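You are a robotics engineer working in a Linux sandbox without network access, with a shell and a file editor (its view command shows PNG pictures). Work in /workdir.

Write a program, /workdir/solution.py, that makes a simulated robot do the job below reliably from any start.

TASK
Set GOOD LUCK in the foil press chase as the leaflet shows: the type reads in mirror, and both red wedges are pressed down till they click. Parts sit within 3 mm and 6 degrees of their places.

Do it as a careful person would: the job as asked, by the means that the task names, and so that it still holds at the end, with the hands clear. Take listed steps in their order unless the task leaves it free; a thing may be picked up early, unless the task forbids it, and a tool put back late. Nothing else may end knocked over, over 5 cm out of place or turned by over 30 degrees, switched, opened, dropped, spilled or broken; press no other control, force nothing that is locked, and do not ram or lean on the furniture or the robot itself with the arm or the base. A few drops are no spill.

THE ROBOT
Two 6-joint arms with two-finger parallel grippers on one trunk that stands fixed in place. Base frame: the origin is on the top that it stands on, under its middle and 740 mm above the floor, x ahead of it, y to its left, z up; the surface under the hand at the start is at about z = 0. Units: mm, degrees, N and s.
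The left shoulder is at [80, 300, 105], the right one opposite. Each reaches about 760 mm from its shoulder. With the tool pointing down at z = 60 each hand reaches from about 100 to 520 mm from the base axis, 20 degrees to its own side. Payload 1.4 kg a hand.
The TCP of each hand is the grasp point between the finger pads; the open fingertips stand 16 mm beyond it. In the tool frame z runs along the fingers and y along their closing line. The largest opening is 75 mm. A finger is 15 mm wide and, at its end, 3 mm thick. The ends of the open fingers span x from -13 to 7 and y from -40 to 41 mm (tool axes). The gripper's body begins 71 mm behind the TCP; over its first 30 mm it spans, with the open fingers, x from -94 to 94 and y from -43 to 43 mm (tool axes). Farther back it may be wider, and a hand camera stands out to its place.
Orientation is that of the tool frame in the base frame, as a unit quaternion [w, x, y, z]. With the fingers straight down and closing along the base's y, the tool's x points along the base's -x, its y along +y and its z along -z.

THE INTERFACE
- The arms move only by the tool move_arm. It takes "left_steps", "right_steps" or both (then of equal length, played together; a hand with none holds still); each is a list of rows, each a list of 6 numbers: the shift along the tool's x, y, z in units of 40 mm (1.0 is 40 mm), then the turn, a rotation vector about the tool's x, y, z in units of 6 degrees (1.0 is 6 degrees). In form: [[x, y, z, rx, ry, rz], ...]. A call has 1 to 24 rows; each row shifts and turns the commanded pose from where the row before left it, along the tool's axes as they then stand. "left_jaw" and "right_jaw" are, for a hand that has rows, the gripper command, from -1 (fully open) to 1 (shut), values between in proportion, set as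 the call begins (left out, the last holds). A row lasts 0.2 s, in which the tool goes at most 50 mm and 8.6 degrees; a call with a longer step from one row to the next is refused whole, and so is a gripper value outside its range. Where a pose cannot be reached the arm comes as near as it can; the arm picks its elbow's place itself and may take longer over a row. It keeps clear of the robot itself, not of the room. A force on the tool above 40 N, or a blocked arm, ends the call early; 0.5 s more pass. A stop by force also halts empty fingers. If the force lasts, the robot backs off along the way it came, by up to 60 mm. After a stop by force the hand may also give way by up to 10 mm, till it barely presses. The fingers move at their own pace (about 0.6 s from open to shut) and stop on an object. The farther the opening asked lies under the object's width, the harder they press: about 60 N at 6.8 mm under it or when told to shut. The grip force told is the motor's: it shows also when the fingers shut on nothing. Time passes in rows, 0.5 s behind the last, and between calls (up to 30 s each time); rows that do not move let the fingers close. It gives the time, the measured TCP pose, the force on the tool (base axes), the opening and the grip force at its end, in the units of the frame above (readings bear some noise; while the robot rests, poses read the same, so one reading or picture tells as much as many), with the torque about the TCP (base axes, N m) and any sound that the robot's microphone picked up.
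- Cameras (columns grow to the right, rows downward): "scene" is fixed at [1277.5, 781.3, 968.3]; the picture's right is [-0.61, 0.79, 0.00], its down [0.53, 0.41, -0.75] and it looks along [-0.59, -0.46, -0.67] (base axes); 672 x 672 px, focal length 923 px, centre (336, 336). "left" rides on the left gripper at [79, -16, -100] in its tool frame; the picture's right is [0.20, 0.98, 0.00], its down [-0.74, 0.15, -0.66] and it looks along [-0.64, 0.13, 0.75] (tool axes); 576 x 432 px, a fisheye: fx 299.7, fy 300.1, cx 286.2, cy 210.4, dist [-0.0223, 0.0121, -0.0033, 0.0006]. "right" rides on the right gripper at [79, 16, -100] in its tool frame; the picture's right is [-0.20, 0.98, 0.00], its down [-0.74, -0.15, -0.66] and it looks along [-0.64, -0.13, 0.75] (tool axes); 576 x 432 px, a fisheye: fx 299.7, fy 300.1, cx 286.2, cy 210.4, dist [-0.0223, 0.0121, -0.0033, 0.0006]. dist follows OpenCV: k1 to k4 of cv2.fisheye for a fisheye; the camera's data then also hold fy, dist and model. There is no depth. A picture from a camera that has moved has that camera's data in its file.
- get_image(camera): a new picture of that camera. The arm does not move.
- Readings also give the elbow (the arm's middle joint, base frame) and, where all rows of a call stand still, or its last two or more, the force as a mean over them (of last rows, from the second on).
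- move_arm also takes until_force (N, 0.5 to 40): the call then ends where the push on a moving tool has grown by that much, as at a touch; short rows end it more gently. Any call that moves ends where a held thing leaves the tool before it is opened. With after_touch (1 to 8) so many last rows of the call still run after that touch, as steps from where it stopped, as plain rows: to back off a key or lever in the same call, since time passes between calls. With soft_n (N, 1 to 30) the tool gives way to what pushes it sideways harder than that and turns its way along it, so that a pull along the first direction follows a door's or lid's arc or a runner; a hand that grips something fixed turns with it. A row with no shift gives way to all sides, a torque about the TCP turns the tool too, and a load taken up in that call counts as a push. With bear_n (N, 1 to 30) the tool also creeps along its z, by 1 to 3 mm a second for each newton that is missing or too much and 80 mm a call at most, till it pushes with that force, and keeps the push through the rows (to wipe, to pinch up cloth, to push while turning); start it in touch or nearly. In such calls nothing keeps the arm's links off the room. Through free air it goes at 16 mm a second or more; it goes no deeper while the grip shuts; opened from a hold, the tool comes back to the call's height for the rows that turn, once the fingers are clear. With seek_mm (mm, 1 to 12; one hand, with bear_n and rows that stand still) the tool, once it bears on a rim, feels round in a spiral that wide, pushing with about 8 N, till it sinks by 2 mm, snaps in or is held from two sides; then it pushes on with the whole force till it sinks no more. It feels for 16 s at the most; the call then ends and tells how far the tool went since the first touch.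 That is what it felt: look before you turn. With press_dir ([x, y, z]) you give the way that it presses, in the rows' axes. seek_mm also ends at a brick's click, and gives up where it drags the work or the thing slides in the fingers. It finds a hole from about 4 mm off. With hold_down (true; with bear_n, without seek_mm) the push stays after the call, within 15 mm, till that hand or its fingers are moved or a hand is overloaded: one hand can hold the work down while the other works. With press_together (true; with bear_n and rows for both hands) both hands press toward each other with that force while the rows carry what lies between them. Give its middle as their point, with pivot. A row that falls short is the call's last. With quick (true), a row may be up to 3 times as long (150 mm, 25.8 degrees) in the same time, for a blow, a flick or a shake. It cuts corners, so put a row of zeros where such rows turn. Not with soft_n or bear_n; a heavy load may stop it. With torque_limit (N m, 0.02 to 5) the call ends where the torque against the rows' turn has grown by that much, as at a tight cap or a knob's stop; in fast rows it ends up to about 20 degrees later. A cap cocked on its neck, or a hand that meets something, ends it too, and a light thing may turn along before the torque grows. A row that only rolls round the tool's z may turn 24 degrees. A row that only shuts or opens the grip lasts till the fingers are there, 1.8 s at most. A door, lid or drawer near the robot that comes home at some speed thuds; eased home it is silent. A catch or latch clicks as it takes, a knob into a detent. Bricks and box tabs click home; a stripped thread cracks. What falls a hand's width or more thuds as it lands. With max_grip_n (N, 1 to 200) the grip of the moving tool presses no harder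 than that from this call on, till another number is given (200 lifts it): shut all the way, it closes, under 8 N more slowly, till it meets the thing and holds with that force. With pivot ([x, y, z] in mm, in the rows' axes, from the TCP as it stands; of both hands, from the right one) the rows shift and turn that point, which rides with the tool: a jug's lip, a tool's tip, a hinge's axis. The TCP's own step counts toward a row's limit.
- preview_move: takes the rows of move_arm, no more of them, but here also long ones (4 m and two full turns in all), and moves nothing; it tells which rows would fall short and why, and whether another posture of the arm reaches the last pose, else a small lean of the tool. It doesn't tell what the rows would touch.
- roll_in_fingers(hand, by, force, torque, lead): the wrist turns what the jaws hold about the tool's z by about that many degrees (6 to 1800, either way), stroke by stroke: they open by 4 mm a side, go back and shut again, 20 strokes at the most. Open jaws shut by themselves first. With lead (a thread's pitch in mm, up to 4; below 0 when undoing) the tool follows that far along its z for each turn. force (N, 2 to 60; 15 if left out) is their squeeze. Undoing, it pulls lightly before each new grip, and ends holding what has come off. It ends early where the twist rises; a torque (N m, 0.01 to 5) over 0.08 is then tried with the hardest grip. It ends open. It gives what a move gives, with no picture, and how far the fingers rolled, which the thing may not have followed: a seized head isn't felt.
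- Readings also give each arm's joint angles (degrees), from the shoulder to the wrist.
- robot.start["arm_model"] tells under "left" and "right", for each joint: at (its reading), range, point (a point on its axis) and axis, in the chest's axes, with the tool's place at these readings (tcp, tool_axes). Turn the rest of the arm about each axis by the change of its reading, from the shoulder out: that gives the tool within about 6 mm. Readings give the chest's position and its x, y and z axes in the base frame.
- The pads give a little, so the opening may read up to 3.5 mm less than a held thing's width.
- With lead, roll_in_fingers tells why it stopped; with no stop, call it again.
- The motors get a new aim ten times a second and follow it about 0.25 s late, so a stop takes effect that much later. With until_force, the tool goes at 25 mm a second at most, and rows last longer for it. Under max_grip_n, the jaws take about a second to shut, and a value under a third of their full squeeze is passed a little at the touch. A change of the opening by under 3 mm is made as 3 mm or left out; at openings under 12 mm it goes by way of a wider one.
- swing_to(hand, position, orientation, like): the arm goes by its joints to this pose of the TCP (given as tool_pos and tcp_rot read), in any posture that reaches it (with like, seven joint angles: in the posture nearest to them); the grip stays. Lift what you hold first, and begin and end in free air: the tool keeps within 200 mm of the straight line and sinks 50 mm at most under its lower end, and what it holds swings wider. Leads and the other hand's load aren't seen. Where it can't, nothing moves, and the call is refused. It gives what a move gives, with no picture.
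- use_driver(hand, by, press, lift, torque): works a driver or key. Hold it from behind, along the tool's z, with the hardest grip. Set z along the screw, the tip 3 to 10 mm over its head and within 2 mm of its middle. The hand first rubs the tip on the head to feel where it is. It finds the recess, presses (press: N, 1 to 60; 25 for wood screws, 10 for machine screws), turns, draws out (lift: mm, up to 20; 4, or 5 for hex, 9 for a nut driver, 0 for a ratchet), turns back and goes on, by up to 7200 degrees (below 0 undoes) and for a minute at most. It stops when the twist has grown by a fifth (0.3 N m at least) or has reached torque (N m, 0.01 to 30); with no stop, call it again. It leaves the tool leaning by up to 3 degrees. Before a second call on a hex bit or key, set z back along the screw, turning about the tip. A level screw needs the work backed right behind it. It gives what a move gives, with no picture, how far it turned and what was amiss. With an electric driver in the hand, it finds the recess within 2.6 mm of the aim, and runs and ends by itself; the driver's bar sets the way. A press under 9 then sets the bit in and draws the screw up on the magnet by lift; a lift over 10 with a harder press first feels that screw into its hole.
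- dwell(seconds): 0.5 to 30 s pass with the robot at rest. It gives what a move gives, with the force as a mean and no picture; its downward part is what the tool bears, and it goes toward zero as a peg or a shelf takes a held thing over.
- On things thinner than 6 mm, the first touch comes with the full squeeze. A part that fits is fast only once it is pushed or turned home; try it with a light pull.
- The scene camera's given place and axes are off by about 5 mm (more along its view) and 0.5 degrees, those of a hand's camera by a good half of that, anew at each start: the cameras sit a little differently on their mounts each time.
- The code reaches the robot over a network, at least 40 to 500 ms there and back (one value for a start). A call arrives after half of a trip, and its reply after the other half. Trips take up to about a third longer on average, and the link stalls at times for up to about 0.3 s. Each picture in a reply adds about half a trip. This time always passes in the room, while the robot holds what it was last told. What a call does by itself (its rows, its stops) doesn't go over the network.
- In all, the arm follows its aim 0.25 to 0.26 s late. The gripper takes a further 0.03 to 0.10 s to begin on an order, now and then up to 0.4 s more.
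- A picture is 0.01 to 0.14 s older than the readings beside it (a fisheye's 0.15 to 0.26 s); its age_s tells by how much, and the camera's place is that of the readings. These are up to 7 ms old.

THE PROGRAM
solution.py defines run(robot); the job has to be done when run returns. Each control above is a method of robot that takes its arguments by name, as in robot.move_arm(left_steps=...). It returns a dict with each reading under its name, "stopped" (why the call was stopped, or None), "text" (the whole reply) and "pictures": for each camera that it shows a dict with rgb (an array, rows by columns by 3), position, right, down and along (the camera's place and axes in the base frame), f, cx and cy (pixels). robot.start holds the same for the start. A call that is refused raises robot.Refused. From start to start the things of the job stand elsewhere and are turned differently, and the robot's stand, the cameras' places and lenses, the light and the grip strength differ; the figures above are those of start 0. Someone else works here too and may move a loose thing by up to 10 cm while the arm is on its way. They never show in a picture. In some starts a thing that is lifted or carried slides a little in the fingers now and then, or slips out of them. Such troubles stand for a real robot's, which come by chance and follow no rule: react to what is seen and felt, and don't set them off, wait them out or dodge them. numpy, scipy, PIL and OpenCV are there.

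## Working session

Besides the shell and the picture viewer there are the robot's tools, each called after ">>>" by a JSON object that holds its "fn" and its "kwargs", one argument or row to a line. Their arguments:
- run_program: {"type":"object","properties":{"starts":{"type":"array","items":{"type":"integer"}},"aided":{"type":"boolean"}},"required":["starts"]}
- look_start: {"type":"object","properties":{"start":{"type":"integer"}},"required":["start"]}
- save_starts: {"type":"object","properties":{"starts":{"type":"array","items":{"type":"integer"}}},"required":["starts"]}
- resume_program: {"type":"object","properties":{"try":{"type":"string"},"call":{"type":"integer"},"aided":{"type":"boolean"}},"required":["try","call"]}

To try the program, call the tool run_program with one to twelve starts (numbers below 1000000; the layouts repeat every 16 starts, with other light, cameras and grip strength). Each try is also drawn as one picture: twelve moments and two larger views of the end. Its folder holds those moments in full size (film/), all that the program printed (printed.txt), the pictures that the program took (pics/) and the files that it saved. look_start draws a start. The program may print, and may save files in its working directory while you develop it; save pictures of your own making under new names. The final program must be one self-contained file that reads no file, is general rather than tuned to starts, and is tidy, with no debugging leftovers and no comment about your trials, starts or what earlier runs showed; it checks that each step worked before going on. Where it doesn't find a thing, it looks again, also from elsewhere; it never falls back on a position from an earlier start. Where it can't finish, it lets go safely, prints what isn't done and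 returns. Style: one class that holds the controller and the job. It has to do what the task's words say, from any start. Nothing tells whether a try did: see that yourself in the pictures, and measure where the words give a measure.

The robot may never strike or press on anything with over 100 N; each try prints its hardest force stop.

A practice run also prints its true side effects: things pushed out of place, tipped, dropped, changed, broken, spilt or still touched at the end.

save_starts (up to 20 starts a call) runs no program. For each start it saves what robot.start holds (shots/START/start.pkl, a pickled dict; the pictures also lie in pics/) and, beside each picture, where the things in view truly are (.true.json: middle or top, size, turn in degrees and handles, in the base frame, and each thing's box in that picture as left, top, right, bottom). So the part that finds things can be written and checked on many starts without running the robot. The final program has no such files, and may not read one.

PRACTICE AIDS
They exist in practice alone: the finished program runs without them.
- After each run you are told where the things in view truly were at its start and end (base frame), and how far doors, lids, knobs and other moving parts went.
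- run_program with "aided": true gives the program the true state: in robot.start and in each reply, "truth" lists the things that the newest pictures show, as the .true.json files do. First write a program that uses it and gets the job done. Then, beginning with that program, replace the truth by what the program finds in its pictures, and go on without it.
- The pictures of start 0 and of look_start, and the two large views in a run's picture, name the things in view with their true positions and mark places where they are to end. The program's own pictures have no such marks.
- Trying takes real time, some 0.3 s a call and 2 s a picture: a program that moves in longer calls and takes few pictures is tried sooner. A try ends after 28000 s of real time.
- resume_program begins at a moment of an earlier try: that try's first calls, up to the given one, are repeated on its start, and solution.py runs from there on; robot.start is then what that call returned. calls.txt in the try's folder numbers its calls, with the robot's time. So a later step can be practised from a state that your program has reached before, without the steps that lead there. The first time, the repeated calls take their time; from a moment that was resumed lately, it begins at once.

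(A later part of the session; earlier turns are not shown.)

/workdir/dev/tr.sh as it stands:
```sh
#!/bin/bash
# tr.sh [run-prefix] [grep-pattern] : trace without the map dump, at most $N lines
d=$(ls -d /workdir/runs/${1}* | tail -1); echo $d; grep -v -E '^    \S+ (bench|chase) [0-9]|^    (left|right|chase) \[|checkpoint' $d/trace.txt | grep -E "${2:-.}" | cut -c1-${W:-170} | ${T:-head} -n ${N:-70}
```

```bash
cd /workdir && cat src/g_plan2.py; cat dev/harness.py
```

```text
    def choose(self, name, seat):
        """The part of this name that is easiest to set, or that lies in the way, and its next move if it has one."""
        parts = [part for part in self.loose(name) if part.where == "chase"] or self.loose(name)
        for skew in (0, 15, -15, 30, -30, 42, -42):
            for _ in range(6):
                moves = [(part, self.plan(part, seat, skew)) for part in parts]
                moves = [(part, move) for part, move in moves if move]
                if not moves:
                    break
                part, move = min(moves, key=lambda pair: pair[1].count)
                if all(self.would_reach(move.hand, tool) for tool in (self.grasp_pose(part, move), move.goal @ move.grasp)):
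                    return part, move
        return parts[0], None

    def grasp_pose(self, part, move):
        return skewed(self.pose_of(part) @ move.grasp, move.skew)

    def can_work(self, hand, tool, opening, room, spare=0.0, least=2.0):
        """Whether a hand can come down to a pose, for its joints and for the room."""
        joints = joints_to_read(hand, np.array([tool, above(tool, LIFT)]), self.errors(hand))
        return hand in self.outlook and leeway(joints).min() > least and self.is_free(hand, tool, opening, room, spare)

    # ------------------------------------------------------------ handling

    def glide(self, hand, *poses, step=8.0, force=NONE):
        """Leads the tool along straight lines through true poses."""
        return self.send(hand, [self.read_as(hand, pose, force) for pose in poses], step)

    def settle(self, hand, pose):
        """Leads the tool to a pose in free air, anew while friction leaves it off. Tells whether it followed."""
        for _ in range(3):
            if gap(self.tool(hand), pose)[0] > 1.6:
                self.glide(hand, pose)
                if not self.arrived(hand):
                    return False
        return True

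    def lead(self, part, *poses, **options):
        """Leads a held part through poses."""
        return self.glide(part.where, *[pose @ invert(part.local) for pose in poses], **options)

    def rise(self, hand):
        self.glide(hand, above(self.tool(hand), LIFT))
        self.arrived(hand)

    def grip(self, part, move):
        """Shuts the fingers on a loose part. Tells whether they have it."""
        hand, opening = move.hand, move.width + GAPE + abs(move.skew) / 2
        planned = self.grasp_pose(part, move)

        def stayed():
            return self.knows(part) and max(gap(planned, self.grasp_pose(part, move))) < 10

        self.travel(hand, above(planned, LIFT), opening)
        if self.look(hand, True, part) is not part.seen and part.where == "chase":
            self.forget(part)
        if not stayed() or not self.can_work(hand, self.grasp_pose(part, move), opening, self.room(hand, part), -2.5, 0):
            return False
        self.glide(hand, self.grasp_pose(part, move))
        if not self.arrived(hand):
            self.bar(hand, planned)
            raise RuntimeError("the hand did not get down")
        for _ in range(3):
            self.look(hand, False, part)
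            if not stayed() or gap(self.tool(hand), self.grasp_pose(part, move))[0] < 1.6:
                break
            self.settle(hand, self.grasp_pose(part, move))
        if stayed():
            self.set_jaw(hand, 0)
        if not stayed() or not self.grips(hand, move.width):
            self.set_jaw(hand, opening)
            self.forget(part)
            self.rise(hand)
            return False
        miss = untwist(invert(self.tool(hand) @ shift(z=PAD)) @ self.grasp_pose(part, move) @ shift(z=PAD))
        part.grip = part.local = about(PAD * Z, twist(miss * [1, 0, 1, 0, 1, 0])) @ invert(move.grasp)
        part.where, part.width, self.held[hand] = hand, move.width, part
        return True

    def bring(self, part, pose):
        """Carries a held part to well above a pose, and looks."""
        self.travel(part.where, above(pose @ invert(part.local), LIFT))
        self.look(part.where)

    def release(self, part, gape):
        hand = part.where
        self.glide(hand, self.tool(hand))
        self.held[hand] = None
        self.set_jaw(hand, part.width + gape)

    def landing(self, part, rest, room, most):
        """Where to let go of a held part for it to come to this rest: tipped by a little, if the hand needs that."""
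        grasp = invert(part.local)
        axis = (rest @ grasp)[:3, 1]
        for angle in (0, 3, -3, 6, -6, 10, -10, 20, -20, 35, -35) if abs(axis[2]) < 0.4 else ():
            pose = tipped(part.shape, rest, axis, angle)
            if abs(angle) <= most and self.can_work(part.where, pose @ grasp, part.width + GAPE, room, -0.7, 1):
                return pose
        return None

    def set_down(self, part, rest, most=10):
        """Puts a held part on the bench."""
        hand = part.where
        pose = self.landing(part, rest, self.room(hand, parked=True), most)
        self.bring(part, rest if pose is None else pose)
        pose = self.landing(part, rest, self.room(hand), most)
        if pose is None:
            raise RuntimeError("no room to put it down")
        self.lead(part, shift(z=8) @ pose)
        self.lead(part, pose, step=4, force=-1.5 * Z)
        self.leave(part, 2 + gap(pose, rest)[1] / 4)

    def leave(self, part, doubt):
        """Lets go of a part that stands on the bench, and looks where it is. A letter that had toppled is read anew."""
        hand, landed, toppled = part.where, self.pose_of(part), part.name in TYPE and part.face
        self.release(part, GAPE)
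        self.lay(part, landed, doubt)
        self.rise(hand)
        if toppled:
            self.forget(part)
        self.look(hand, True, None if toppled else part)

    def put_aside(self, part):
        """Puts a held part down wherever its hand can, upright if it can."""
        hand, room, spots = part.where, self.room(part.where, parked=True), self.free_spots(part)
        now = self.pose_of(part)
        for faces, most in (([0], 6), ([part.face, place_of(part.shape, now)[0]], 10), (range(len(FACES)), 35)):
            rests = [lying(part.shape, face, np.r_[spot[:2], yaw]) for face in faces for spot in spots
                     for yaw in range(0, 360, 30)]
            for rest in sorted(rests, key=lambda rest: sum(gap(now, rest))):
                pose = self.landing(part, rest, room, most)
                if pose is not None and self.would_reach(hand, pose @ invert(part.local)):
                    return self.set_down(part, rest, most + 5)
        raise RuntimeError(f"no place for the {part.name}")

    def plan_drag(self, part):
        """A slight hold on a part, and a stroke that draws it over the bench towards the chase."""
        pose, middle = self.pose_of(part), self.middle_of(part)
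        inward = unit((self.middle_of(self.chase) - middle) * [1, 1, 0])
        ends = carry(pose, [part.shape.middle + x * X for x in ((-55, 0, 55) if part.name == "bar" else (0,))])
        rooms = {hand: self.room(hand, part, parked=True) for hand in SIDE}
        others = Record(planes=rooms["left"].planes[1:], balls=rooms["left"].balls)
        strokes = [carry(turn(Z, bend), DRAG * inward) for bend in (0, 25, -25, 50, -50, 85, -85)]
        strokes = [stroke for stroke in strokes if clearance(np.array(
            [np.r_[(end + share * stroke)[:2], 5, 17] for end in ends for share in (0.3, 0.65, 1)]), others) > 0]
        for hand in sorted(SIDE, key=lambda hand: np.linalg.norm(middle - ROOT[hand])):
            draws = self.random.uniform(-1, 1, (12000, 7))
            for spread in (0.2, 0.1, 0.05, 0.03, 0.02, 0.02):
                nips = make_nips(part.shape, part.face, draws)
                tools = skewed(pose @ nips.poses, nips.skews)
                room = leeway(joints_to_read(hand, np.array([tools, above(tools, LIFT)]), self.errors(hand))).min(0)
                faults = nips.faults + (1.6 - room).clip(0)
                if sum(faults == 0) > 1000:
                    break
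                best = draws[np.argsort(faults, kind="stable")[:300]]
                draws = self.random.normal(np.tile(best, (40, 1)), spread).clip(-1, 1)
            costs = nips.costs + (10 - room).clip(0) / 4
            for index in sorted(np.nonzero(faults == 0)[0][:1500], key=costs.__getitem__):
                tool, opening = tools[index], nips.widths[index] + GAPE + abs(nips.skews[index]) / 2
                for stroke in strokes if self.can_work(hand, tool, opening, rooms[hand], 0, 1.5) else ():
                    if (all(self.can_work(hand, shift(*share * stroke) @ tool, opening, rooms[hand]) for share in (0.5, 1))
                            and self.would_reach(hand, tool)):
                        return Record(hand=hand, grasp=nips.poses[index], width=nips.widths[index],
                                      skew=nips.skews[index], stroke=stroke)
        raise RuntimeError("it is out of reach")

    def drag(self, part):
        """Draws a part that no hand can take up to where one can."""
        move = self.plan_drag(part)
        if self.grip(part, move):
            self.glide(move.hand, shift(*move.stroke + Z) @ self.tool(move.hand))
            self.leave(part, 5)

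    # ------------------------------------------------------------ in the chase

    def facing(self, part, pose):
        """Half a turn for a part that serves either way round and points against the chase's x."""
        return turn(Z, 180 * (part.name in TWO_WAY and pose[:3, 0] @ self.pose_of(self.chase)[:3, 0] < 0))

    def offset(self, part, seat):
        """How far a part is from its seat, in the chase's axes."""
        pose = self.pose_of(part)
        return untwist(invert(self.pose_of(self.chase) @ seat) @ pose @ self.facing(part, pose))

    def row_end(self, seat):
        """How far the row of a seat is filled."""
        return min([part.local[0, 3] - part.shape.size[0] / 2 for part in self.parts
                    if part.seat is not None and part.seat[1, 3] == seat[1, 3]], default=POCKET[0])

    def stages(self, part, seat, attempt):
        """A part's way into its seat: the stages that get it between the walls, and those that get it home.

        Each is an offset from the seat (along the row, outwards, up), a roll, pitch and yaw, and a push.
        The part goes in tilted, low edge first, and that edge is led against the wall before it comes level."""
        depth = RIM - FLOOR
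        if part.name == "bar":
            inside = -3.0 - attempt
            return [(stage, (0, 0, 0)) for stage in (
                (inside, inside, depth + 3, 8, 3.5, 0), (inside, inside, depth - 4.5, 8, 3.5, 0),
                (5, 5, depth - 5, 8, 3.5, 0), (4, 1.5, depth - 5, 8, 0, 1.2), (3, 3, depth - 6, 8, 0, -1.2),
                (0, 0, depth - 7, 0, 0, 0), (0, 0, -4, 0, 0, 0))], []
        touch, inside = self.row_end(seat) - seat[0, 3] - part.shape.size[0] / 2, -4.0 - attempt / 2
        x = (0.3, -1.2, 1.8)[attempt] if part.name == "wedge" else min(touch, 0) - 4.5 - attempt
        entry = [((x, inside, depth + 4.5, 7, 0, 0), (0, 0, 0)), ((x, inside, depth - 1.5, 7, 0, 0), (0, 0, -2)),
                 ((x, 0.5, depth - 2, 7, 0, 0), (0, 3 + attempt / 2, -2)), ((x, 0, depth - 6, 4, 0, 0), (0, 1, -2.5)),
                 ((x, 0, 0, 0, 0, 0), (0, 0, -2))]
        if part.name == "wedge":
            return entry + [((0.3, 0, 0, 0, 0, 0), (0, 0, -5))], []
        return entry, [((0, 0, 0, 0, 0, 0), (3, 0, -0.5)), ((0, 0, 0, 0, 0, 0), (1, 0, -1.5))]

    def enter(self, part, seat, attempt):
        """Leads a held part from above into its seat. Tells whether it got there."""
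        hand, side, way = part.where, np.sign(seat[1, 3]) or 1, self.facing(part, self.pose_of(part))
        pivot = np.array([1, side, 0]) * part.shape.size / 2 * (part.name == "bar")
        entry, home = self.stages(part, seat, attempt)

        def pose_at(x, y, z, roll, pitch, yaw):
            tilt = turn(Z, side * yaw) @ turn(Y, pitch) @ turn(X, -side * roll)
            return self.pose_of(self.chase) @ seat @ shift(x, side * y, z) @ about(pivot, tilt) @ way

        def go_through(stages):
            for stage, (along, outwards, up) in stages:
                force = self.pose_of(self.chase)[:3, :3] @ (along, side * outwards, up)
                self.lead(part, pose_at(*stage), step=2.5, force=force)

        self.lead(part, shift(z=13) @ pose_at(*entry[0][0]), pose_at(*entry[0][0]))
        self.arrived(hand)
        self.look(hand, False)
        self.settle(hand, pose_at(*entry[0][0]) @ invert(part.local))
        go_through(entry[1:])
        _, across, up = self.offset(part, seat)[:3]
        if up > (4.5 if part.name == "wedge" else 3.5) or abs(across) > 3:
            return False
        go_through(home)
        if part.name == "wedge":
            self.press(hand, self.tool(hand))
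        return True

    def press(self, hand, pose):
        """Bears down with the tool at a pose, harder and harder, till a click is heard. Then it eases off."""
        clicks = self.clicks
        for force in range(6, PRESS + 10, 3):
            stopped = self.glide(hand, pose, step=4, force=-force * Z)
            strayed = np.linalg.norm((self.tool(hand) - pose)[:3, 3] / (12, 12, 25)) > 1
            if stopped or strayed or self.clicks > clicks or self.reply[hand + "_wrist_force"][2] > PRESS:
                break
        self.glide(hand, shift(z=0 if self.clicks > clicks else 3) @ self.tool(hand), step=6)

    def is_seated(self, part, seat):
        along, across, up, *turns = np.abs(self.offset(part, seat))
        return along < 7 and across < 2.5 and up < (6.5 if part.name == "wedge" else 5) and max(turns) < 8

    def insert(self, part, seat, goal):
        """Sets a held part into the chase, and looks whether it sits."""
        hand = part.where
        self.bring(part, goal)
        over = overhang(part.shape, invert(part.local), self.facing(part, goal)[0, 0])
        if (not self.can_work(hand, goal @ invert(part.local), part.width + RELEASE, self.room(hand), -3.5, 0)
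                or over > {"wedge": 0.8, "type": 3.5}.get(part.shape.kind, np.inf)):
            raise RuntimeError("it is held awry")
        for attempt in range(3):
            if self.enter(part, seat, attempt):
                break
            self.rise(hand)
            self.look(hand)
        else:
            raise RuntimeError("it would not go in")
        local = invert(self.pose_of(self.chase)) @ self.pose_of(part)
        self.release(part, RELEASE)
        part.where, part.local, part.face, part.seat, part.seen = "chase", local, 0, seat, None
        self.rise(hand)
        self.look(hand)
        if not self.survey(lambda: part.seen, self.middle_of(part), 40, 4):
            self.forget(part)
            raise RuntimeError("it was not seen in the chase")
        part.seat = seat if self.is_seated(part, seat) else None

    def lock(self, wedge, attempt):
        """Presses a wedge that has not clicked yet on its middle, with one edge of the shut fingertips."""
        room = {hand: self.room(hand, wedge, parked=True) for hand in SIDE}

        def pose_at(yaw, lean):
            top = wedge.seat @ shift(-0.5, (0, 2.5, -2.5)[attempt], wedge.shape.size[2] + 2)
            edge_of_tips = shift(-6 if lean < 0 else 7.5, 0, -TIP)
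            return self.pose_of(self.chase) @ top @ turn(Z, yaw) @ turn(Y, lean) @ DOWN @ edge_of_tips

        for least, lean, hand, yaw in product((12, 4), (-20, -30, 20), (self.working, OTHER[self.working]),
                                              (90, -90, 135, -135, 180, 45, -45, 0)):
            if self.can_work(hand, pose_at(yaw, lean), 0, room[hand], least=least) and self.would_reach(hand, pose_at(yaw, lean)):
                break
        else:
            raise RuntimeError("no hand can press it")
        self.travel(hand, above(pose_at(yaw, lean), 25), 0)
        for height in (10, 4):
            self.look(hand, False)
            self.settle(hand, shift(z=height) @ pose_at(yaw, lean))
        self.glide(hand, pose_at(yaw, lean), step=2.5, force=-3 * Z)
        self.press(hand, self.tool(hand))
        self.rise(hand)


# ======== development harness (not part of the final program)
import pickle, os, time, traceback, base64, zlib, sys
np.set_printoptions(precision=2, suppress=True, linewidth=200)
TRACE = []
LOOKS = {}
SAVE_LOOKS = True


_print = print
def print(*a, **k):
    _print(*a, **k); say('PRINT', *a)


def say(*a, **k):
    TRACE.append(' '.join(map(str, a)))
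    with open(TRACE_FILE, 'a') as f: f.write(TRACE[-1] + '\n')


TRACE_FILE = 'trace.txt'


class Logged:
    def __init__(s, robot):
        s.r, s.log, s.n, s.truth = robot, [], 0, None
        s.Refused = robot.Refused
        s.start = robot.start
        s.truth = robot.start.get('truth')
        s.log.append(('start', {}, s.strip(robot.start)))

    def strip(s, r):
        r = dict(r)
        r['pictures'] = {c: {**p, 'rgb': cv2.imencode('.png', p['rgb'])[1]} for c, p in r.get('pictures', {}).items()}
        return r

    def __getattr__(s, name):
        def call(**k):
            s.n += 1
            try:
                r = getattr(s.r, name)(**k)
            except s.Refused as e:
                s.log.append((name, k, ('refused', str(e)))); say('REFUSED', e); raise
            s.log.append((name, k, s.strip(r)))
            if r.get('truth'): s.truth = r['truth']
            if name == 'preview_move':
                if 'short' in r['text']: say(f'  [{s.n}] preview', r['text'][:110])
            elif name != 'get_image':
                if r.get('stopped'): say(f'  [{s.n}] STOPPED', r['stopped'])
                for key in r:
                    if 'sound' in key or 'heard' in key: say(f'  [{s.n}]', key, r[key])
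            return r
        return call


def overlay(J, view, tag=''):
    im = view.image.astype(np.uint8)[..., ::-1].copy()
    im = cv2.resize(im, None, fx=2, fy=2, interpolation=cv2.INTER_CUBIC)
    for t in J.parts + [J.chase, J.leaflet]:
        if t:
            for a in visible_edges(view, t.shape, J.pose_of(t)).pixels:
                cv2.circle(im, tuple(np.round(((a + .5) * 2 - .5) * 16).astype(int)), 14,
                           (255, 255, 0) if t.seen is view else (0, 0, 255), -1, cv2.LINE_AA, 4)
    cv2.putText(im, f'{J.robot.n} {tag}', (3, 22), 0, .8, (0, 255, 255), 2)
    os.makedirs(DBG, exist_ok=True)
    cv2.imwrite(f'{DBG}/{J.robot.n:04d}.jpg', im, [cv2.IMWRITE_JPEG_QUALITY, 85])


def describe(a):
    if isinstance(a, Record):
        if hasattr(a, 'shape'): return f'<{a.name}>'
        if hasattr(a, 'stroke'): return f'<{a.hand} nip {a.grasp[:3, 3].round()} z {a.grasp[:3, 2].round(2)} skew {a.skew:.0f} stroke {a.stroke.round()}>'
        if hasattr(a, 'grasp'): return f'<{a.hand} lean {np.degrees(np.arctan2(-a.grasp[2,0], -a.grasp[2,2])):.0f} seats {a.seats} n {a.count} skew {a.skew} goal {a.goal[:2,3].round()}>'
        return '<rec>'
    if isinstance(a, np.ndarray) and a.shape == (4, 4): return f'{a[:3,3].round(1)}h{heading(a[:,0]):.0f}'
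    if callable(a): return "fn"
    if isinstance(a, (list, tuple)): return " ".join(map(describe, a))
    return str(a)[:60]


def traced(name):
    old = getattr(TypeSetter, name, None)
    if not old: return
    def new(J, *a, **k):
        t0 = time.process_time()
        say(f"[{J.robot.n}] {J.reply['clock']:.0f}s > {name}", *map(describe, a), flush=True)
        try:
            r = old(J, *a, **k)
        except RuntimeError as e:
            say(f'[{J.robot.n}] ! {name} raised', e); raise
        if r is not None or name == 'plan': say(f'[{J.robot.n}] < {name}', describe(r), f'cpu {time.process_time() - t0:.1f}')
        return r
    setattr(TypeSetter, name, new)


_look = TypeSetter.look
def look(J, hand, *a, **k):
    old = list(J.parts)
    if SAVE_LOOKS: LOOKS[J.robot.n + 1] = (freeze(J), hand, [[i for i, p in enumerate(J.parts) if p is x] if isinstance(x, Record) else x for x in a])
    t0 = time.process_time()
    v = _look(J, hand, *a, **k)
    isin = lambda p, l: any(p is o for o in l)
    new = [(p.name, p.face, *J.middle_of(p)[:2].round().astype(int).tolist()) for p in J.parts if not isin(p, old)]
    gone = [p.name for p in old if not isin(p, J.parts)]
    say(f'  [{J.robot.n}] look {hand}', describe(J.tool(hand)), 'C' if J.chase.seen is v else '-', 'L' if J.leaflet and J.leaflet.seen is v else '-',
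          ' '.join(p.name + {'bench': '', 'chase': '*'}.get(p.where, '^') for p in J.parts if p.seen is v and isin(p, old)), f'NEW {new}' if new else '', f'GONE {gone}' if gone else '', f'{time.process_time() - t0:.1f}s')
    overlay(J, v)
    return v
TypeSetter.look = look
for _n in ('find_fixtures', 'survey', 'plan', 'grip', 'plan_drag', 'set_down', 'insert', 'set_part', 'lock', 'check', 'let_go', 'drag', 'put_aside', 'recover', 'inspect', 'add_part_no', 'find_fallen', 'drive_no', 'enter', 'advance_no'): traced(_n)
DBG = 'dbg'


def show_map(J):
    for p in J.parts: say('   ', p.name, p.where, p.face, J.middle_of(p).round(1), round(heading(J.pose_of(p)[:, 0]), 1))
    say('    chase', J.state[J.chase.slots], 'leaflet', J.leaflet and J.state[J.leaflet.slots])
    for h in SIDE: say('   ', h, J.errors(h))


def freeze(J):
    d = dict(vars(J)); d.pop('robot'); d['stands'] = []
    d['views'] = {c: Record(**{k: x for k, x in vars(v).items() if k in ('bend', 'focal', 'centre', 'camera')}) for c, v in J.views.items()}
    import copy
    d = copy.copy(d); memo = {}
    def cp(t):
        if t is None: return None
        if id(t) not in memo: memo[id(t)] = Record(**{**vars(t), 'seen': None, 'shape': None})
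        return memo[id(t)]
    d['parts'] = [cp(p) for p in J.parts]; d['chase'] = cp(J.chase); d['leaflet'] = cp(J.leaflet)
    d['held'] = {h: cp(p) for h, p in J.held.items()}
    d['reply'] = {k: x for k, x in J.reply.items() if k != 'pictures'}
    return zlib.compress(pickle.dumps(d), 1)


def thaw(J, blob):
    vars(J).update(pickle.loads(zlib.decompress(blob)))
    for p in J.parts: p.shape = SHAPES[p.name]
    J.chase.shape = CHASE
    if J.leaflet: J.leaflet.shape = LEAFLET


def checkpoint(J):
    os.makedirs('ck', exist_ok=True)
    open(f'ck/{J.robot.n}.bin', 'wb').write(freeze(J)); say(f'[{J.robot.n}] checkpoint')


_lead = TypeSetter.lead
def lead(J, part, *a, **k):
    r = _lead(J, part, *a, **k); h = part.where; seat = J.dev_seat
    if np.linalg.norm(J.offset(part, seat)[:3]) < 25: say(f'    [{J.robot.n}] stage', part.name, 'at', J.offset(part, seat).round(1), 'F', (J.pose_of(J.chase)[:3, :3].T @ J.reply[h + '_wrist_force']).round(1), 'open', J.reply[h + '_opening'])
    return r
TypeSetter.lead = lead
_send = TypeSetter.send
def send(J, *a, **k):
    try: return _send(J, *a, **k)
    except RuntimeError as e: say(f'[{J.robot.n}] !!', e); raise
TypeSetter.send = send
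_set_part = TypeSetter.set_part
def set_part(J, *a):
    checkpoint(J); J.dev_seat = a[1]
    r = _set_part(J, *a)
    for p in J.parts:
        if p.seat is a[1] or p.seat is not None and (p.seat == a[1]).all(): say(f'[{J.robot.n}] SEATED', p.name, J.offset(p, p.seat).round(1))
    return r
TypeSetter.set_part = set_part
_held = TypeSetter.find_held
def find_held(J, view, *a):
    p = J.held[view.camera]; g = p.grip; r = _held(J, view, *a)
    if p.where in SIDE: say('    held', p.name, p.seen is view, untwist(about(-PAD * Z, p.local @ invert(g))).round(1), 'WIDE' * (g is not p.grip))
    return r
TypeSetter.find_held = find_held


def experiment(J):
    J.do_job()


def run(robot):
    R = Logged(robot)
    J = TypeSetter(R)
    try:
        if STATE:
            thaw(J, base64.b64decode(STATE)); R.n = STATE_CALL
        experiment(J)
    except Exception:
        say(traceback.format_exc()); print(traceback.format_exc()[-600:])
    finally:
        try: show_map(J)
        except Exception: pass
        pickle.dump(R.log, open('log.pkl', 'wb')); pickle.dump(LOOKS, open('looks.pkl', 'wb'))


_fit_fallen = fit_fallen
def fit_fallen(view, shape, point, others):
    t0 = time.process_time(); f = _fit_fallen(view, shape, point, others)
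    say('    fallen?', point[:2].round(), f and (carry(f.pose, shape.middle).round(1), 'up', f.pose[2, :3].round(2), 'face', place_of(shape, f.pose)[0], round(float(f.score), 2), round(f.quality, 2)), f'{time.process_time() - t0:.1f}s')
    return f
_read_side = read_side
def read_side(view, name, pose, others):
    f = _read_side(view, name, pose, others)
    say('    read_side', f and (carry(f.pose, SHAPES[name].middle).round(1), 'letter towards', f.pose[:3, 2].round(2), round(float(f.score), 2), round(f.quality, 2)))
    return f
```

```bash
cd /workdir && cat dev/t_fall.py dev/x10.py dev/ld.py dev/py dev/sum.sh; N=90 W=170 dev/tr.sh 033 '.'
```

```text
# t_fall.py RUN NAME n... : runs find_fallen on those looks and draws the fits
ims=[];_bf=best_fit;ALL=[]
def best_fit(view, shape, poses, slack, spread, others, prior=None, tries=3, axes=np.eye(4), least=0.45):
    if tries==12:
        global refine
        _r=refine;got=[]
        def refine(*a,**k):
            f=_r(*a,**k);got.append(f);return f
        f=_bf(view,shape,poses,slack,spread,others,prior,tries,axes,least);refine=_r
        got=sorted(filter(None,got),key=lambda f:-f.score-f.quality)
        for g in got[:4]:
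            pts=carry(g.pose,shape.edges[:,0])
            print('      ',carry(g.pose,shape.middle).round(1),g.pose[2,:3].round(2),'s %.2f q %.2f n %d d %.1f z %.1f'%(g.score,g.quality,g.count,distance(pts,others),pts[:,2].min()))
        if got: ALL.append((view,shape,got[0].pose,others))
        return f
    return _bf(view,shape,poses,slack,spread,others,prior,tries,axes,least)
for n,J,hand,a in looks(sys.argv[1]):
    if n not in map(int,sys.argv[3:]): continue
    goto(J,n);print(n);view=_look(J,hand,*a);J.find_fallen(view,sys.argv[2])
for view,shape,pose,others in ALL:
    im=cv2.resize(view.image.astype(np.uint8)[...,::-1],None,fx=5,fy=5,interpolation=cv2.INTER_CUBIC)
    for p in visible_edges(view,shape,pose,others).pixels: cv2.circle(im,tuple(np.round((p+.5)*5).astype(int)),1,(255,255,0),-1)
    c=(pixels_of(view,pose,shape.middle)*5).astype(int);r=200
    ims.append(cv2.copyMakeBorder(im,r,r,r,r,0)[c[1]:c[1]+2*r,c[0]:c[0]+2*r])
cv2.imwrite('/workdir/dev/m0.png',mont(ims,4))
def experiment(J):
    for p in J.parts: p.clicked=False
    J.last_seen['O']=np.array([359.29,-57.5,48.28])
    J.set_part(*seats()[5])
import sys,glob,pickle,time
sys.path.insert(0,'/workdir/dev')
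from mont import mont
open('/tmp/all.py','w').write(''.join(open(f).read() for f in sorted(glob.glob('/workdir/src/[a-z]_*.py'))));exec(compile(open('/tmp/all.py').read(),'/tmp/all.py','exec'))
_src=dict(globals())
exec(compile(open('/workdir/dev/harness.py').read(),'/workdir/dev/harness.py','exec'))
TRACE_FILE='/dev/stdout';DBG='/tmp/dbg'
print=_print
def say(*a,**k): print(*a)
def checkpoint(J): pass
def rundir(r): return sorted(glob.glob(f'/workdir/runs/{r}*'))[-1]
def unstrip(r):
    r=dict(r);r['pictures']={c:{**p,'rgb':cv2.imdecode(p['rgb'],1)} for c,p in r.get('pictures',{}).items()};return r
class Replay:
    class Refused(Exception): pass
    def __init__(s,r,n=None):
        s.log=pickle.load(open(rundir(r)+'/log.pkl','rb'));s.start=unstrip(s.log[0][2])
        cks=[int(f.split('/')[-1][:-4]) for f in glob.glob(rundir(r)+'/ck/*.bin')]
        src=open(rundir(r)+'/solution.py').read()
        s.base=int(src.split('STATE_CALL=')[-1]) if 'STATE_CALL=' in src else 0
        s.n=s.base if n is None else n
    def at(s,n): return s.log[n-s.base]
    def __getattr__(s,name):
        def call(**k):
            s.n+=1;nm,kk,r=s.at(s.n)
            assert nm==name,(s.n,nm,name)
            return unstrip(r)
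        return call
def load(r,n=None):
    R=Replay(r,n);J=TypeSetter(R)
    if n is not None: thaw(J,open(f'{rundir(r)}/ck/{n}.bin','rb').read())
    return J
def goto(J,n):
    """takes the readings of the last move before call n"""
    k=n-1
    while J.robot.at(k)[0] in ('get_image','preview_move'): k-=1
    J.take_reply(J.robot.at(k)[2]);J.robot.n=n-1
    for h in SIDE: J.jaw[h]=J.reply[h+'_opening']

def looks(r):
    """yields (n, J, hand, args) with J as it was before each look"""
    global SAVE_LOOKS
    SAVE_LOOKS=False
    R=Replay(r);J=TypeSetter(R)
    for n,(blob,hand,a) in pickle.load(open(rundir(r)+'/looks.pkl','rb')).items():
        thaw(J,blob);R.n=n-1;R.log[n-R.base]
        yield n,J,hand,[(J.parts[x[0]] if x else None) if isinstance(x,list) else x for x in a]
#!/bin/bash
# runs a script with ld.py loaded, output capped
f=$1; shift; (echo "exec(open('/workdir/dev/ld.py').read())"; cat $f) > /tmp/_run_$$.py
python /tmp/_run_$$.py "$@" > /tmp/_out_$$.txt 2> /tmp/_err_$$.txt; cut -c1-${W:-200} /tmp/_out_$$.txt | ${T:-head} -n ${N:-60}; tail -n 6 /tmp/_err_$$.txt | cut -c1-200; rm -f /tmp/_run_$$.py /tmp/_out_$$.txt /tmp/_err_$$.txt
#!/bin/bash
for d in /workdir/runs/$1*; do echo -n "$(basename $d | cut -d_ -f2): "; grep -E '> enter|< enter|!! the|WIDE|raised|STOPPED|> lock|> drag|> put_aside|> set_down|< grip False|PRINT|Error' $d/trace.txt | sed -E 's/.*> enter <([a-zA-Z]+)>.*/ \1/; s/.*< enter True.*/+/; s/.*< enter False.*/-/; s/^\[([0-9]+)\] !! the (.*) slipped.*/[\1 SLIP \2]/; s/.*! set_part raised.*//; s/^\[([0-9]+)\] ! (\S+) raised (.*)/[\1 \2: \3]/; s/.*held (\S+) .*WIDE/[WIDE \1]/; s/.*STOPPED.*held thing.*//; s/ *\[([0-9]+)\] STOPPED.*/[\1 STOP]/; s/.*> lock.*/!/; s/.*> drag.*/(drag)/; s/.*> put_aside.*/(aside)/; s/.*> set_down.*/./; s/^\[([0-9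]+)\] < grip False.*/(\1 nogrip)/; s/PRINT GOOD.*/ OK/' | tr -d '\n' | cut -c1-${W:-700}; echo; done
/workdir/runs/033_start75
[205] 318s > set_part O [-9.9 22.   6. ]h0
[205] 318s > survey fn [359.29 -57.5   48.28] 70 8 O
  [207] look right [329.7 -32.1  90.6]h-135 C - O* spacer* G* bar* spacer* wedge NEW [('block', 0, 348, -49)]  0.7s
[207] 322s > find_fallen <rec> O
    fallen? [348. -49.] None 5.9s
  [209] look right [274.6 -86.9 129.5]h-135 C - K U L E bar* C spacer*   0.7s
[209] 330s > find_fallen <rec> O
    fallen? [350. -46.] None 8.4s
  [211] look right [457.5 -69.3  91.4]h-105 - L wedge T wedge   0.5s
[211] 342s > find_fallen <rec> O
    fallen? [342. -42.] None 4.9s
  [213] look right [ 272.9 -242.2  129.4]h-120 C - K U L O* E G* bar* C spacer*   0.8s
[213] 350s > find_fallen <rec> O
    fallen? [352. -38.] None 5.4s
  [215] look right [ 322.7 -152.7  130.3]h-105 C - K U L O* E bar* C spacer* wedge   0.8s
[215] 359s > find_fallen <rec> O
    fallen? [350. -40.] None 8.0s
  [217] look right [ 502.3 -178.3  128.9]h-164 - L U wedge D T wedge   0.4s
[217] 371s > find_fallen <rec> O
  [220] look right [ 172.7 -109.4   90.8]h-165 C - E C   0.3s
[220] 375s > find_fallen <rec> O
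  [223] look right [527.  -29.  139.4]h120 C - K O* wedge spacer* G* T spacer*   0.5s
[223] 379s > find_fallen <rec> O
[223] < survey False cpu 40.8
[223] 379s > survey fn [ 400.75 -118.75   16.  ] 300 30 O
  [225] look right [ 321.9 -149.9   88.2]h164 C L L O* G* bar* spacer*   0.7s
[225] 383s > find_fallen <rec> O
    fallen? [352. -47.] None 6.2s
  [227] look right [ 504.2 -180.4  131.8]h-165 - L U wedge D T wedge   0.4s
[227] 392s > find_fallen <rec> O
  [230] look right [211.1 -40.7 129.8]h-165 - - L E C NEW [('block', 0, 347, -48)] GONE ['block'] 0.4s
[230] 397s > find_fallen <rec> O
    fallen? [347. -48.] None 7.0s
  [233] look right [ 440.  -300.1   91.3]h180 C - K U O* wedge spacer* G* T spacer* wedge   0.8s
[233] 408s > find_fallen <rec> O
  [236] look right [ 250.6 -409.7   90.5]h-120 - -    0.6s
[236] 412s > find_fallen <rec> O
  [238] look right [ 649.5 -144.7  143.2]h-110 - - T   0.5s
[238] 417s > find_fallen <rec> O
  [241] look right [158.5  67.8  91.2]h-15 - - C   0.2s
[241] 424s > find_fallen <rec> O
  [245] look right [ 599.9 -298.   140.4]h-131 - L wedge D T wedge   0.3s
[245] 432s > find_fallen <rec> O
  [247] look right [ 429.  -397.2   88.1]h-105 - - L E   0.2s
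[247] 436s > find_fallen <rec> O
  [250] look right [ 216.5 -147.5   89.2]h-45 C - E C   0.5s
[250] 440s > find_fallen <rec> O
    fallen? [351. -37.] None 8.1s
  [254] look left [272.  357.  129.9]h-165 - -    0.2s
[254] 456s > find_fallen <rec> O
  [256] look left [426.3 398.5  90.6]h150 - -    0.2s
[256] 458s > find_fallen <rec> O
  [259] look left [250.2 408.2  90.6]h120 - -    0.1s
[259] 461s > find_fallen <rec> O
  [262] look right [ 389.4 -109.6   91.4]h165 C L K L O* spacer* G* bar* spacer* wedge   0.8s
[262] 469s > find_fallen <rec> O
    fallen? [347. -48.] None 5.0s
  [264] look right [ 649.7 -141.9  140. ]h-165 - -    0.1s
[264] 478s > find_fallen <rec> O
  [266] look right [ 671.  -300.3  135.4]h126 - -    0.1s
[266] 481s > find_fallen <rec> O
  [268] look right [590.1   4.8 136.5]h120 - - U wedge   0.2s
[268] 484s > find_fallen <rec> O
  [270] look right [ 274.6 -357.   130.3]h120 - - K U   0.3s
[270] 489s > find_fallen <rec> O
  [272] look right [ 216.7 -146.5   90.4]h180 C L L E C   0.3s
[272] 493s > find_fallen <rec> O
  [275] look right [118.3 -88.2  90.6]h166 - - C   0.3s
[275] 496s > find_fallen <rec> O
  [278] look right [157.2  65.5 129. ]h-105 - L    0.3s
[278] 500s > find_fallen <rec> O
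    fallen? [345. -47.] None 6.3s
  [282] look left [350.1 377.4 130.5]h-165 - -    0.1s
[282] 513s > find_fallen <rec> O
  [285] look right [ 520.6 -300.7  132.3]h180 - - D T wedge   0.3s
[285] 518s > find_fallen <rec> O
  [287] look right [ 671.7 -300.2  136.9]h180 - -    0.1s
[287] 521s > find_fallen <rec> O
  [289] look right [ 272.5 -356.8  130.4]h165 C - K L O* bar* spacer*   0.5s
[289] 525s > find_fallen <rec> O
  [291] look right [588.8   4.3 142. ]h155 - - wedge D T wedge   0.3s
[291] 530s > find_fallen <rec> O
  [295] look left [272.9 356.6  91.1]h106 - -  NEW [('block', 0, 249, 415)]  0.2s
[295] 539s > find_fallen <rec> O
    fallen? [249. 415.] None 0.3s
  [297] look left [350.2 376.  130.5]h150 - -    0.2s
[297] 542s > find_fallen <rec> O
  [300] look right [ 427.4 -399.2   91.6]h-150 C L K L O* bar* spacer*   0.4s
[300] 547s > find_fallen <rec> O
[300] < survey  cpu 50.0
```

```bash
cd /workdir && N=80 dev/py dev/t_fall.py 033 O 207 209 211 213 215 225 262 278; N=70 T=tail W=170 dev/tr.sh 033 'look|>|<|!|fallen|read_side'
```

```text
207
[207] 322s > find_fallen <rec> O
       [353.6 -49.3   1. ] [-0.98  0.05 -0.19] s 0.54 q 0.83 n 39 d 0.2 z -12.6
       [345.9 -50.1  11.9] [0.01 1.   0.03] s 0.61 q 0.74 n 50 d 0.9 z -1.2
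       [345.3 -49.3  13.7] [-0.96  0.29  0.01] s 0.58 q 0.71 n 42 d 0.3 z -0.8
       [346.8 -49.   10.7] [-0.01 -0.3  -0.95] s 0.58 q 0.69 n 41 d 0.2 z -3.6
    fallen? [348. -49.] None 5.6s
209
[209] 330s > find_fallen <rec> O
       [348.6 -48.3   8.4] [0.04 1.   0.05] s 0.68 q 0.85 n 53 d 2.6 z -5.1
       [352.  -46.6   3. ] [-0.04  1.    0.06] s 0.69 q 0.82 n 53 d 4.6 z -10.6
       [351.9 -46.3   3.3] [-0.04  1.    0.07] s 0.69 q 0.81 n 55 d 4.8 z -10.5
       [349.  -47.5   7.9] [0.08 1.   0.05] s 0.69 q 0.81 n 55 d 3.2 z -6.0
    fallen? [350. -46.] None 8.6s
211
[211] 342s > find_fallen <rec> O
       [343.  -45.1   7.3] [0.05 1.   0.01] s 0.73 q 0.91 n 49 d 5.5 z -6.0
       [342.9 -45.1   7. ] [0.04 1.   0.01] s 0.73 q 0.78 n 42 d 5.6 z -6.2
       [341.9 -43.7   4.9] [-0.03  1.    0.05] s 0.72 q 0.76 n 41 d 7.2 z -8.6
       [341.6 -42.7   4. ] [-0.03  1.    0.07] s 0.70 q 0.74 n 42 d 8.0 z -9.6
    fallen? [342. -42.] None 5.0s
213
[213] 350s > find_fallen <rec> O
       [349.1 -43.4   9.9] [-0.01  0.67  0.75] s 0.63 q 0.76 n 31 d 2.7 z -6.8
       [348.8 -45.1  12.4] [-0.66  0.75  0.05] s 0.65 q 0.73 n 24 d 0.9 z -4.9
       [349.5 -42.3   8.4] [ 0.    0.61 -0.79] s 0.62 q 0.73 n 30 d 4.0 z -8.0
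       [347.7 -46.5  14.8] [-0.03  0.69  0.72] s 0.64 q 0.68 n 28 d -0.1 z -2.1
    fallen? [352. -38.] None 5.5s
215
[215] 359s > find_fallen <rec> O
       [347.9 -44.8   7.2] [-0.05 -0.06 -1.  ] s 0.74 q 0.98 n 42 d 4.2 z -5.6
       [347.3 -46.7   8.9] [-1.    0.06 -0.03] s 0.74 q 0.98 n 41 d 2.5 z -3.5
       [348.5 -42.8   5.4] [-0.03  0.99  0.12] s 0.73 q 0.80 n 35 d 7.4 z -8.8
       [348.2 -43.2  10.1] [-0.05  0.74 -0.67] s 0.74 q 0.76 n 32 d 3.1 z -7.0
    fallen? [350. -40.] None 7.6s
225
[225] 383s > find_fallen <rec> O
       [350.8 -48.2   6.4] [-0.04  1.    0.02] s 0.69 q 0.78 n 49 d 3.3 z -6.9
       [348.2 -49.4   9.6] [-0.    1.    0.06] s 0.71 q 0.73 n 45 d 1.9 z -3.7
       [348.1 -49.4   9.7] [-0.    1.    0.06] s 0.70 q 0.72 n 44 d 1.6 z -3.6
       [343.5 -52.1  15.1] [-0.99  0.13 -0.02] s 0.65 q 0.69 n 43 d -3.9 z 2.1
    fallen? [352. -47.] None 5.7s
262
[262] 469s > find_fallen <rec> O
       [349.4 -46.6  -3.4] [-0.99 -0.17 -0.  ] s 0.80 q 1.00 n 50 d 2.2 z -16.7
       [349.5 -46.6  -4.1] [-0.03  0.15 -0.99] s 0.81 q 0.98 n 49 d 2.2 z -17.4
       [348.3 -48.9   6.7] [0.06 0.99 0.13] s 0.80 q 0.96 n 48 d 2.1 z -7.7
       [348.3 -48.9   6.7] [0.06 0.99 0.13] s 0.80 q 0.96 n 48 d 2.1 z -7.7
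    fallen? [347. -48.] None 5.5s
278
[278] 500s > find_fallen <rec> O
       [354.  -50.    4.6] [-0.06  1.   -0.03] s 0.72 q 1.00 n 43 d 1.6 z -8.9
       [352.2 -50.    6. ] [0.01 1.   0.08] s 0.72 q 1.00 n 43 d 1.7 z -7.6
       [352.1 -50.    6.1] [0.02 1.   0.07] s 0.72 q 1.00 n 43 d 1.8 z -7.5
       [346.9 -49.5  10.6] [ 0.03 -0.06 -1.  ] s 0.71 q 0.98 n 40 d 1.9 z -2.1
    fallen? [345. -47.] None 6.9s
/workdir/runs/033_start75
[386] < survey False cpu 0.6
[386] 698s > survey fn [205.68 -77.66  12.65] 25 1
    read_side None
    read_side None
[388] < survey False cpu 0.7
[388] 702s > plan <O> [-9.9 22.   6. ]h0 0
[388] < plan <right lean 85 seats False n 3 skew 0 goal [266. -53.]> cpu 2.6
[389] 702s > grip <O> <right lean 85 seats False n 3 skew 0 goal [266. -53.]>
  [393] look right [207.9 -75.7  63.7]h-104 C - L O* spacer* E G* C spacer* O   0.6s
  [395] look right [207.7 -76.7  25.1]h-104 C - O   0.1s
  [397] look right [207.4 -76.8  24.7]h-104 C - O   0.2s
  [399] look right [207.1 -77.1  23.5]h-104 C - O   0.1s
[400] < grip True cpu 1.2
[401] 718s > set_down <O> [265.5 -52.8  12.6]h-105
  [404] look right [253.8 -50.1  58.2]h-15 - - E C O^   0.2s
  [410] look right [252.1 -50.6  61.1]h-15 - - E C NEW [('block', 0, 252, -50)]  0.4s
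[410] 730s > recover
[410] 730s > survey fn [251.89 -52.42  12.65] 70 8 O
  [413] look right [272.  -87.6 131.9]h-45 C L O* E G* C NEW [('block', 0, 253, -49)] GONE ['block'] 0.5s
[413] 733s > find_fallen <rec> O
    fallen? [253. -49.] (array([253. , -52.1,  10.7]), 'up', array([ 0.01,  1.  , -0.02]), 'face', 3, 0.68, np.float64(0.72)) 0.5s
[413] < survey True cpu 1.3
[413] 733s > survey fn [ 400.72 -118.8    16.  ] 300 30 O
[413] < survey <O> cpu 0.0
[413] 733s > inspect <O>
[413] 733s > survey fn [253.48 -53.01  12.65] 25 1
    read_side None
    read_side None
[414] < survey False cpu 1.0
[414] 740s > survey fn [253.48 -53.01  12.65] 25 1
    read_side None
  [417] look right [ 218.2 -145.2   90.9]h-90 C L L O* spacer* E G* bar* spacer* O   0.7s
    read_side None
[417] < survey False cpu 0.9
[417] 745s > survey fn [253.36 -52.89  12.65] 25 1
    read_side None
  [420] look right [ 168.9 -109.3   90. ]h150 C L L E O   0.5s
    read_side (array([255.6, -53. ,  10.8]), 'letter towards', array([-0.97,  0.24, -0.01]), 0.68, np.float64(0.72))
[420] < survey <O> cpu 0.8
[420] 751s > survey fn [253.26 -52.85  12.65] 25 1
[420] < survey True cpu 0.0
[420] 751s > plan <O> [-9.9 22.   6. ]h0 0
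[420] < plan <right lean -40 seats False n 2 skew 0 goal [ 555. -225.]> cpu 2.6
[421] 751s > grip <O> <right lean -40 seats False n 2 skew 0 goal [ 555. -225.]>
  [425] look right [215.7 -43.7  56.9]h167 C L C O NEW [('spacer', 3, 195, -79)]  0.5s
  [427] look right [240.8 -48.   22.5]h166 - -    0.1s
  [429] look right [240.8 -49.5  20.3]h166 - -    0.1s
[430] < grip True cpu 0.9
[431] 766s > set_down <O> [ 555. -225.    0.]h165
  [434] look right [ 546.1 -253.2   62. ]h75 C - K L O* D spacer* G* bar* spacer* wedge O^   0.9s
  [440] look right [ 546.3 -252.    67.8]h74 C - L O* D spacer* G* bar* spacer* wedge NEW [('O', 0, 554, -225)]  0.8s
[440] 780s > recover
[440] 780s > survey fn [ 554.24 -225.71   10.9 ] 70 8 O
[440] < survey True cpu 0.0
[440] 780s > survey fn [ 400.74 -118.74   16.  ] 300 30 O
[440] < survey <O> cpu 0.0
[440] 780s > plan <O> [-9.9 22.   6. ]h0 0
[440] < plan <right lean 15 seats True n 1 skew 0 goal [391. -97.]> cpu 0.9
[440] 780s > grip <O> <right lean 15 seats True n 1 skew 0 goal [391. -97.]>
  [443] look right [ 551.  -224.8   73.3]h163 - - U D wedge T O   0.4s
  [445] look right [ 548.5 -224.5   30.6]h164 - - O   0.1s
[446] < grip True cpu 0.6
[447] 792s > insert <O> [-9.9 22.   6. ]h0 [390.9 -96.7   6. ]h180
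  [449] look right [384.3 -95.6  72.4]h-180 C L K U L wedge bar* wedge O^   0.7s
[449] 795s > enter <O> [-9.9 22.   6. ]h0 0
  [451] look right [381.8 -97.2  55.7]h-179 C - O^   0.1s
[458] < enter True cpu 0.2
  [462] look right [386.4 -95.4  74.5]h180 C L K U L O* wedge spacer* G* wedge O*   0.8s
[462] 817s > survey fn [391.57 -97.09  16.05] 40 4
[462] < survey <rec> cpu 0.0
```

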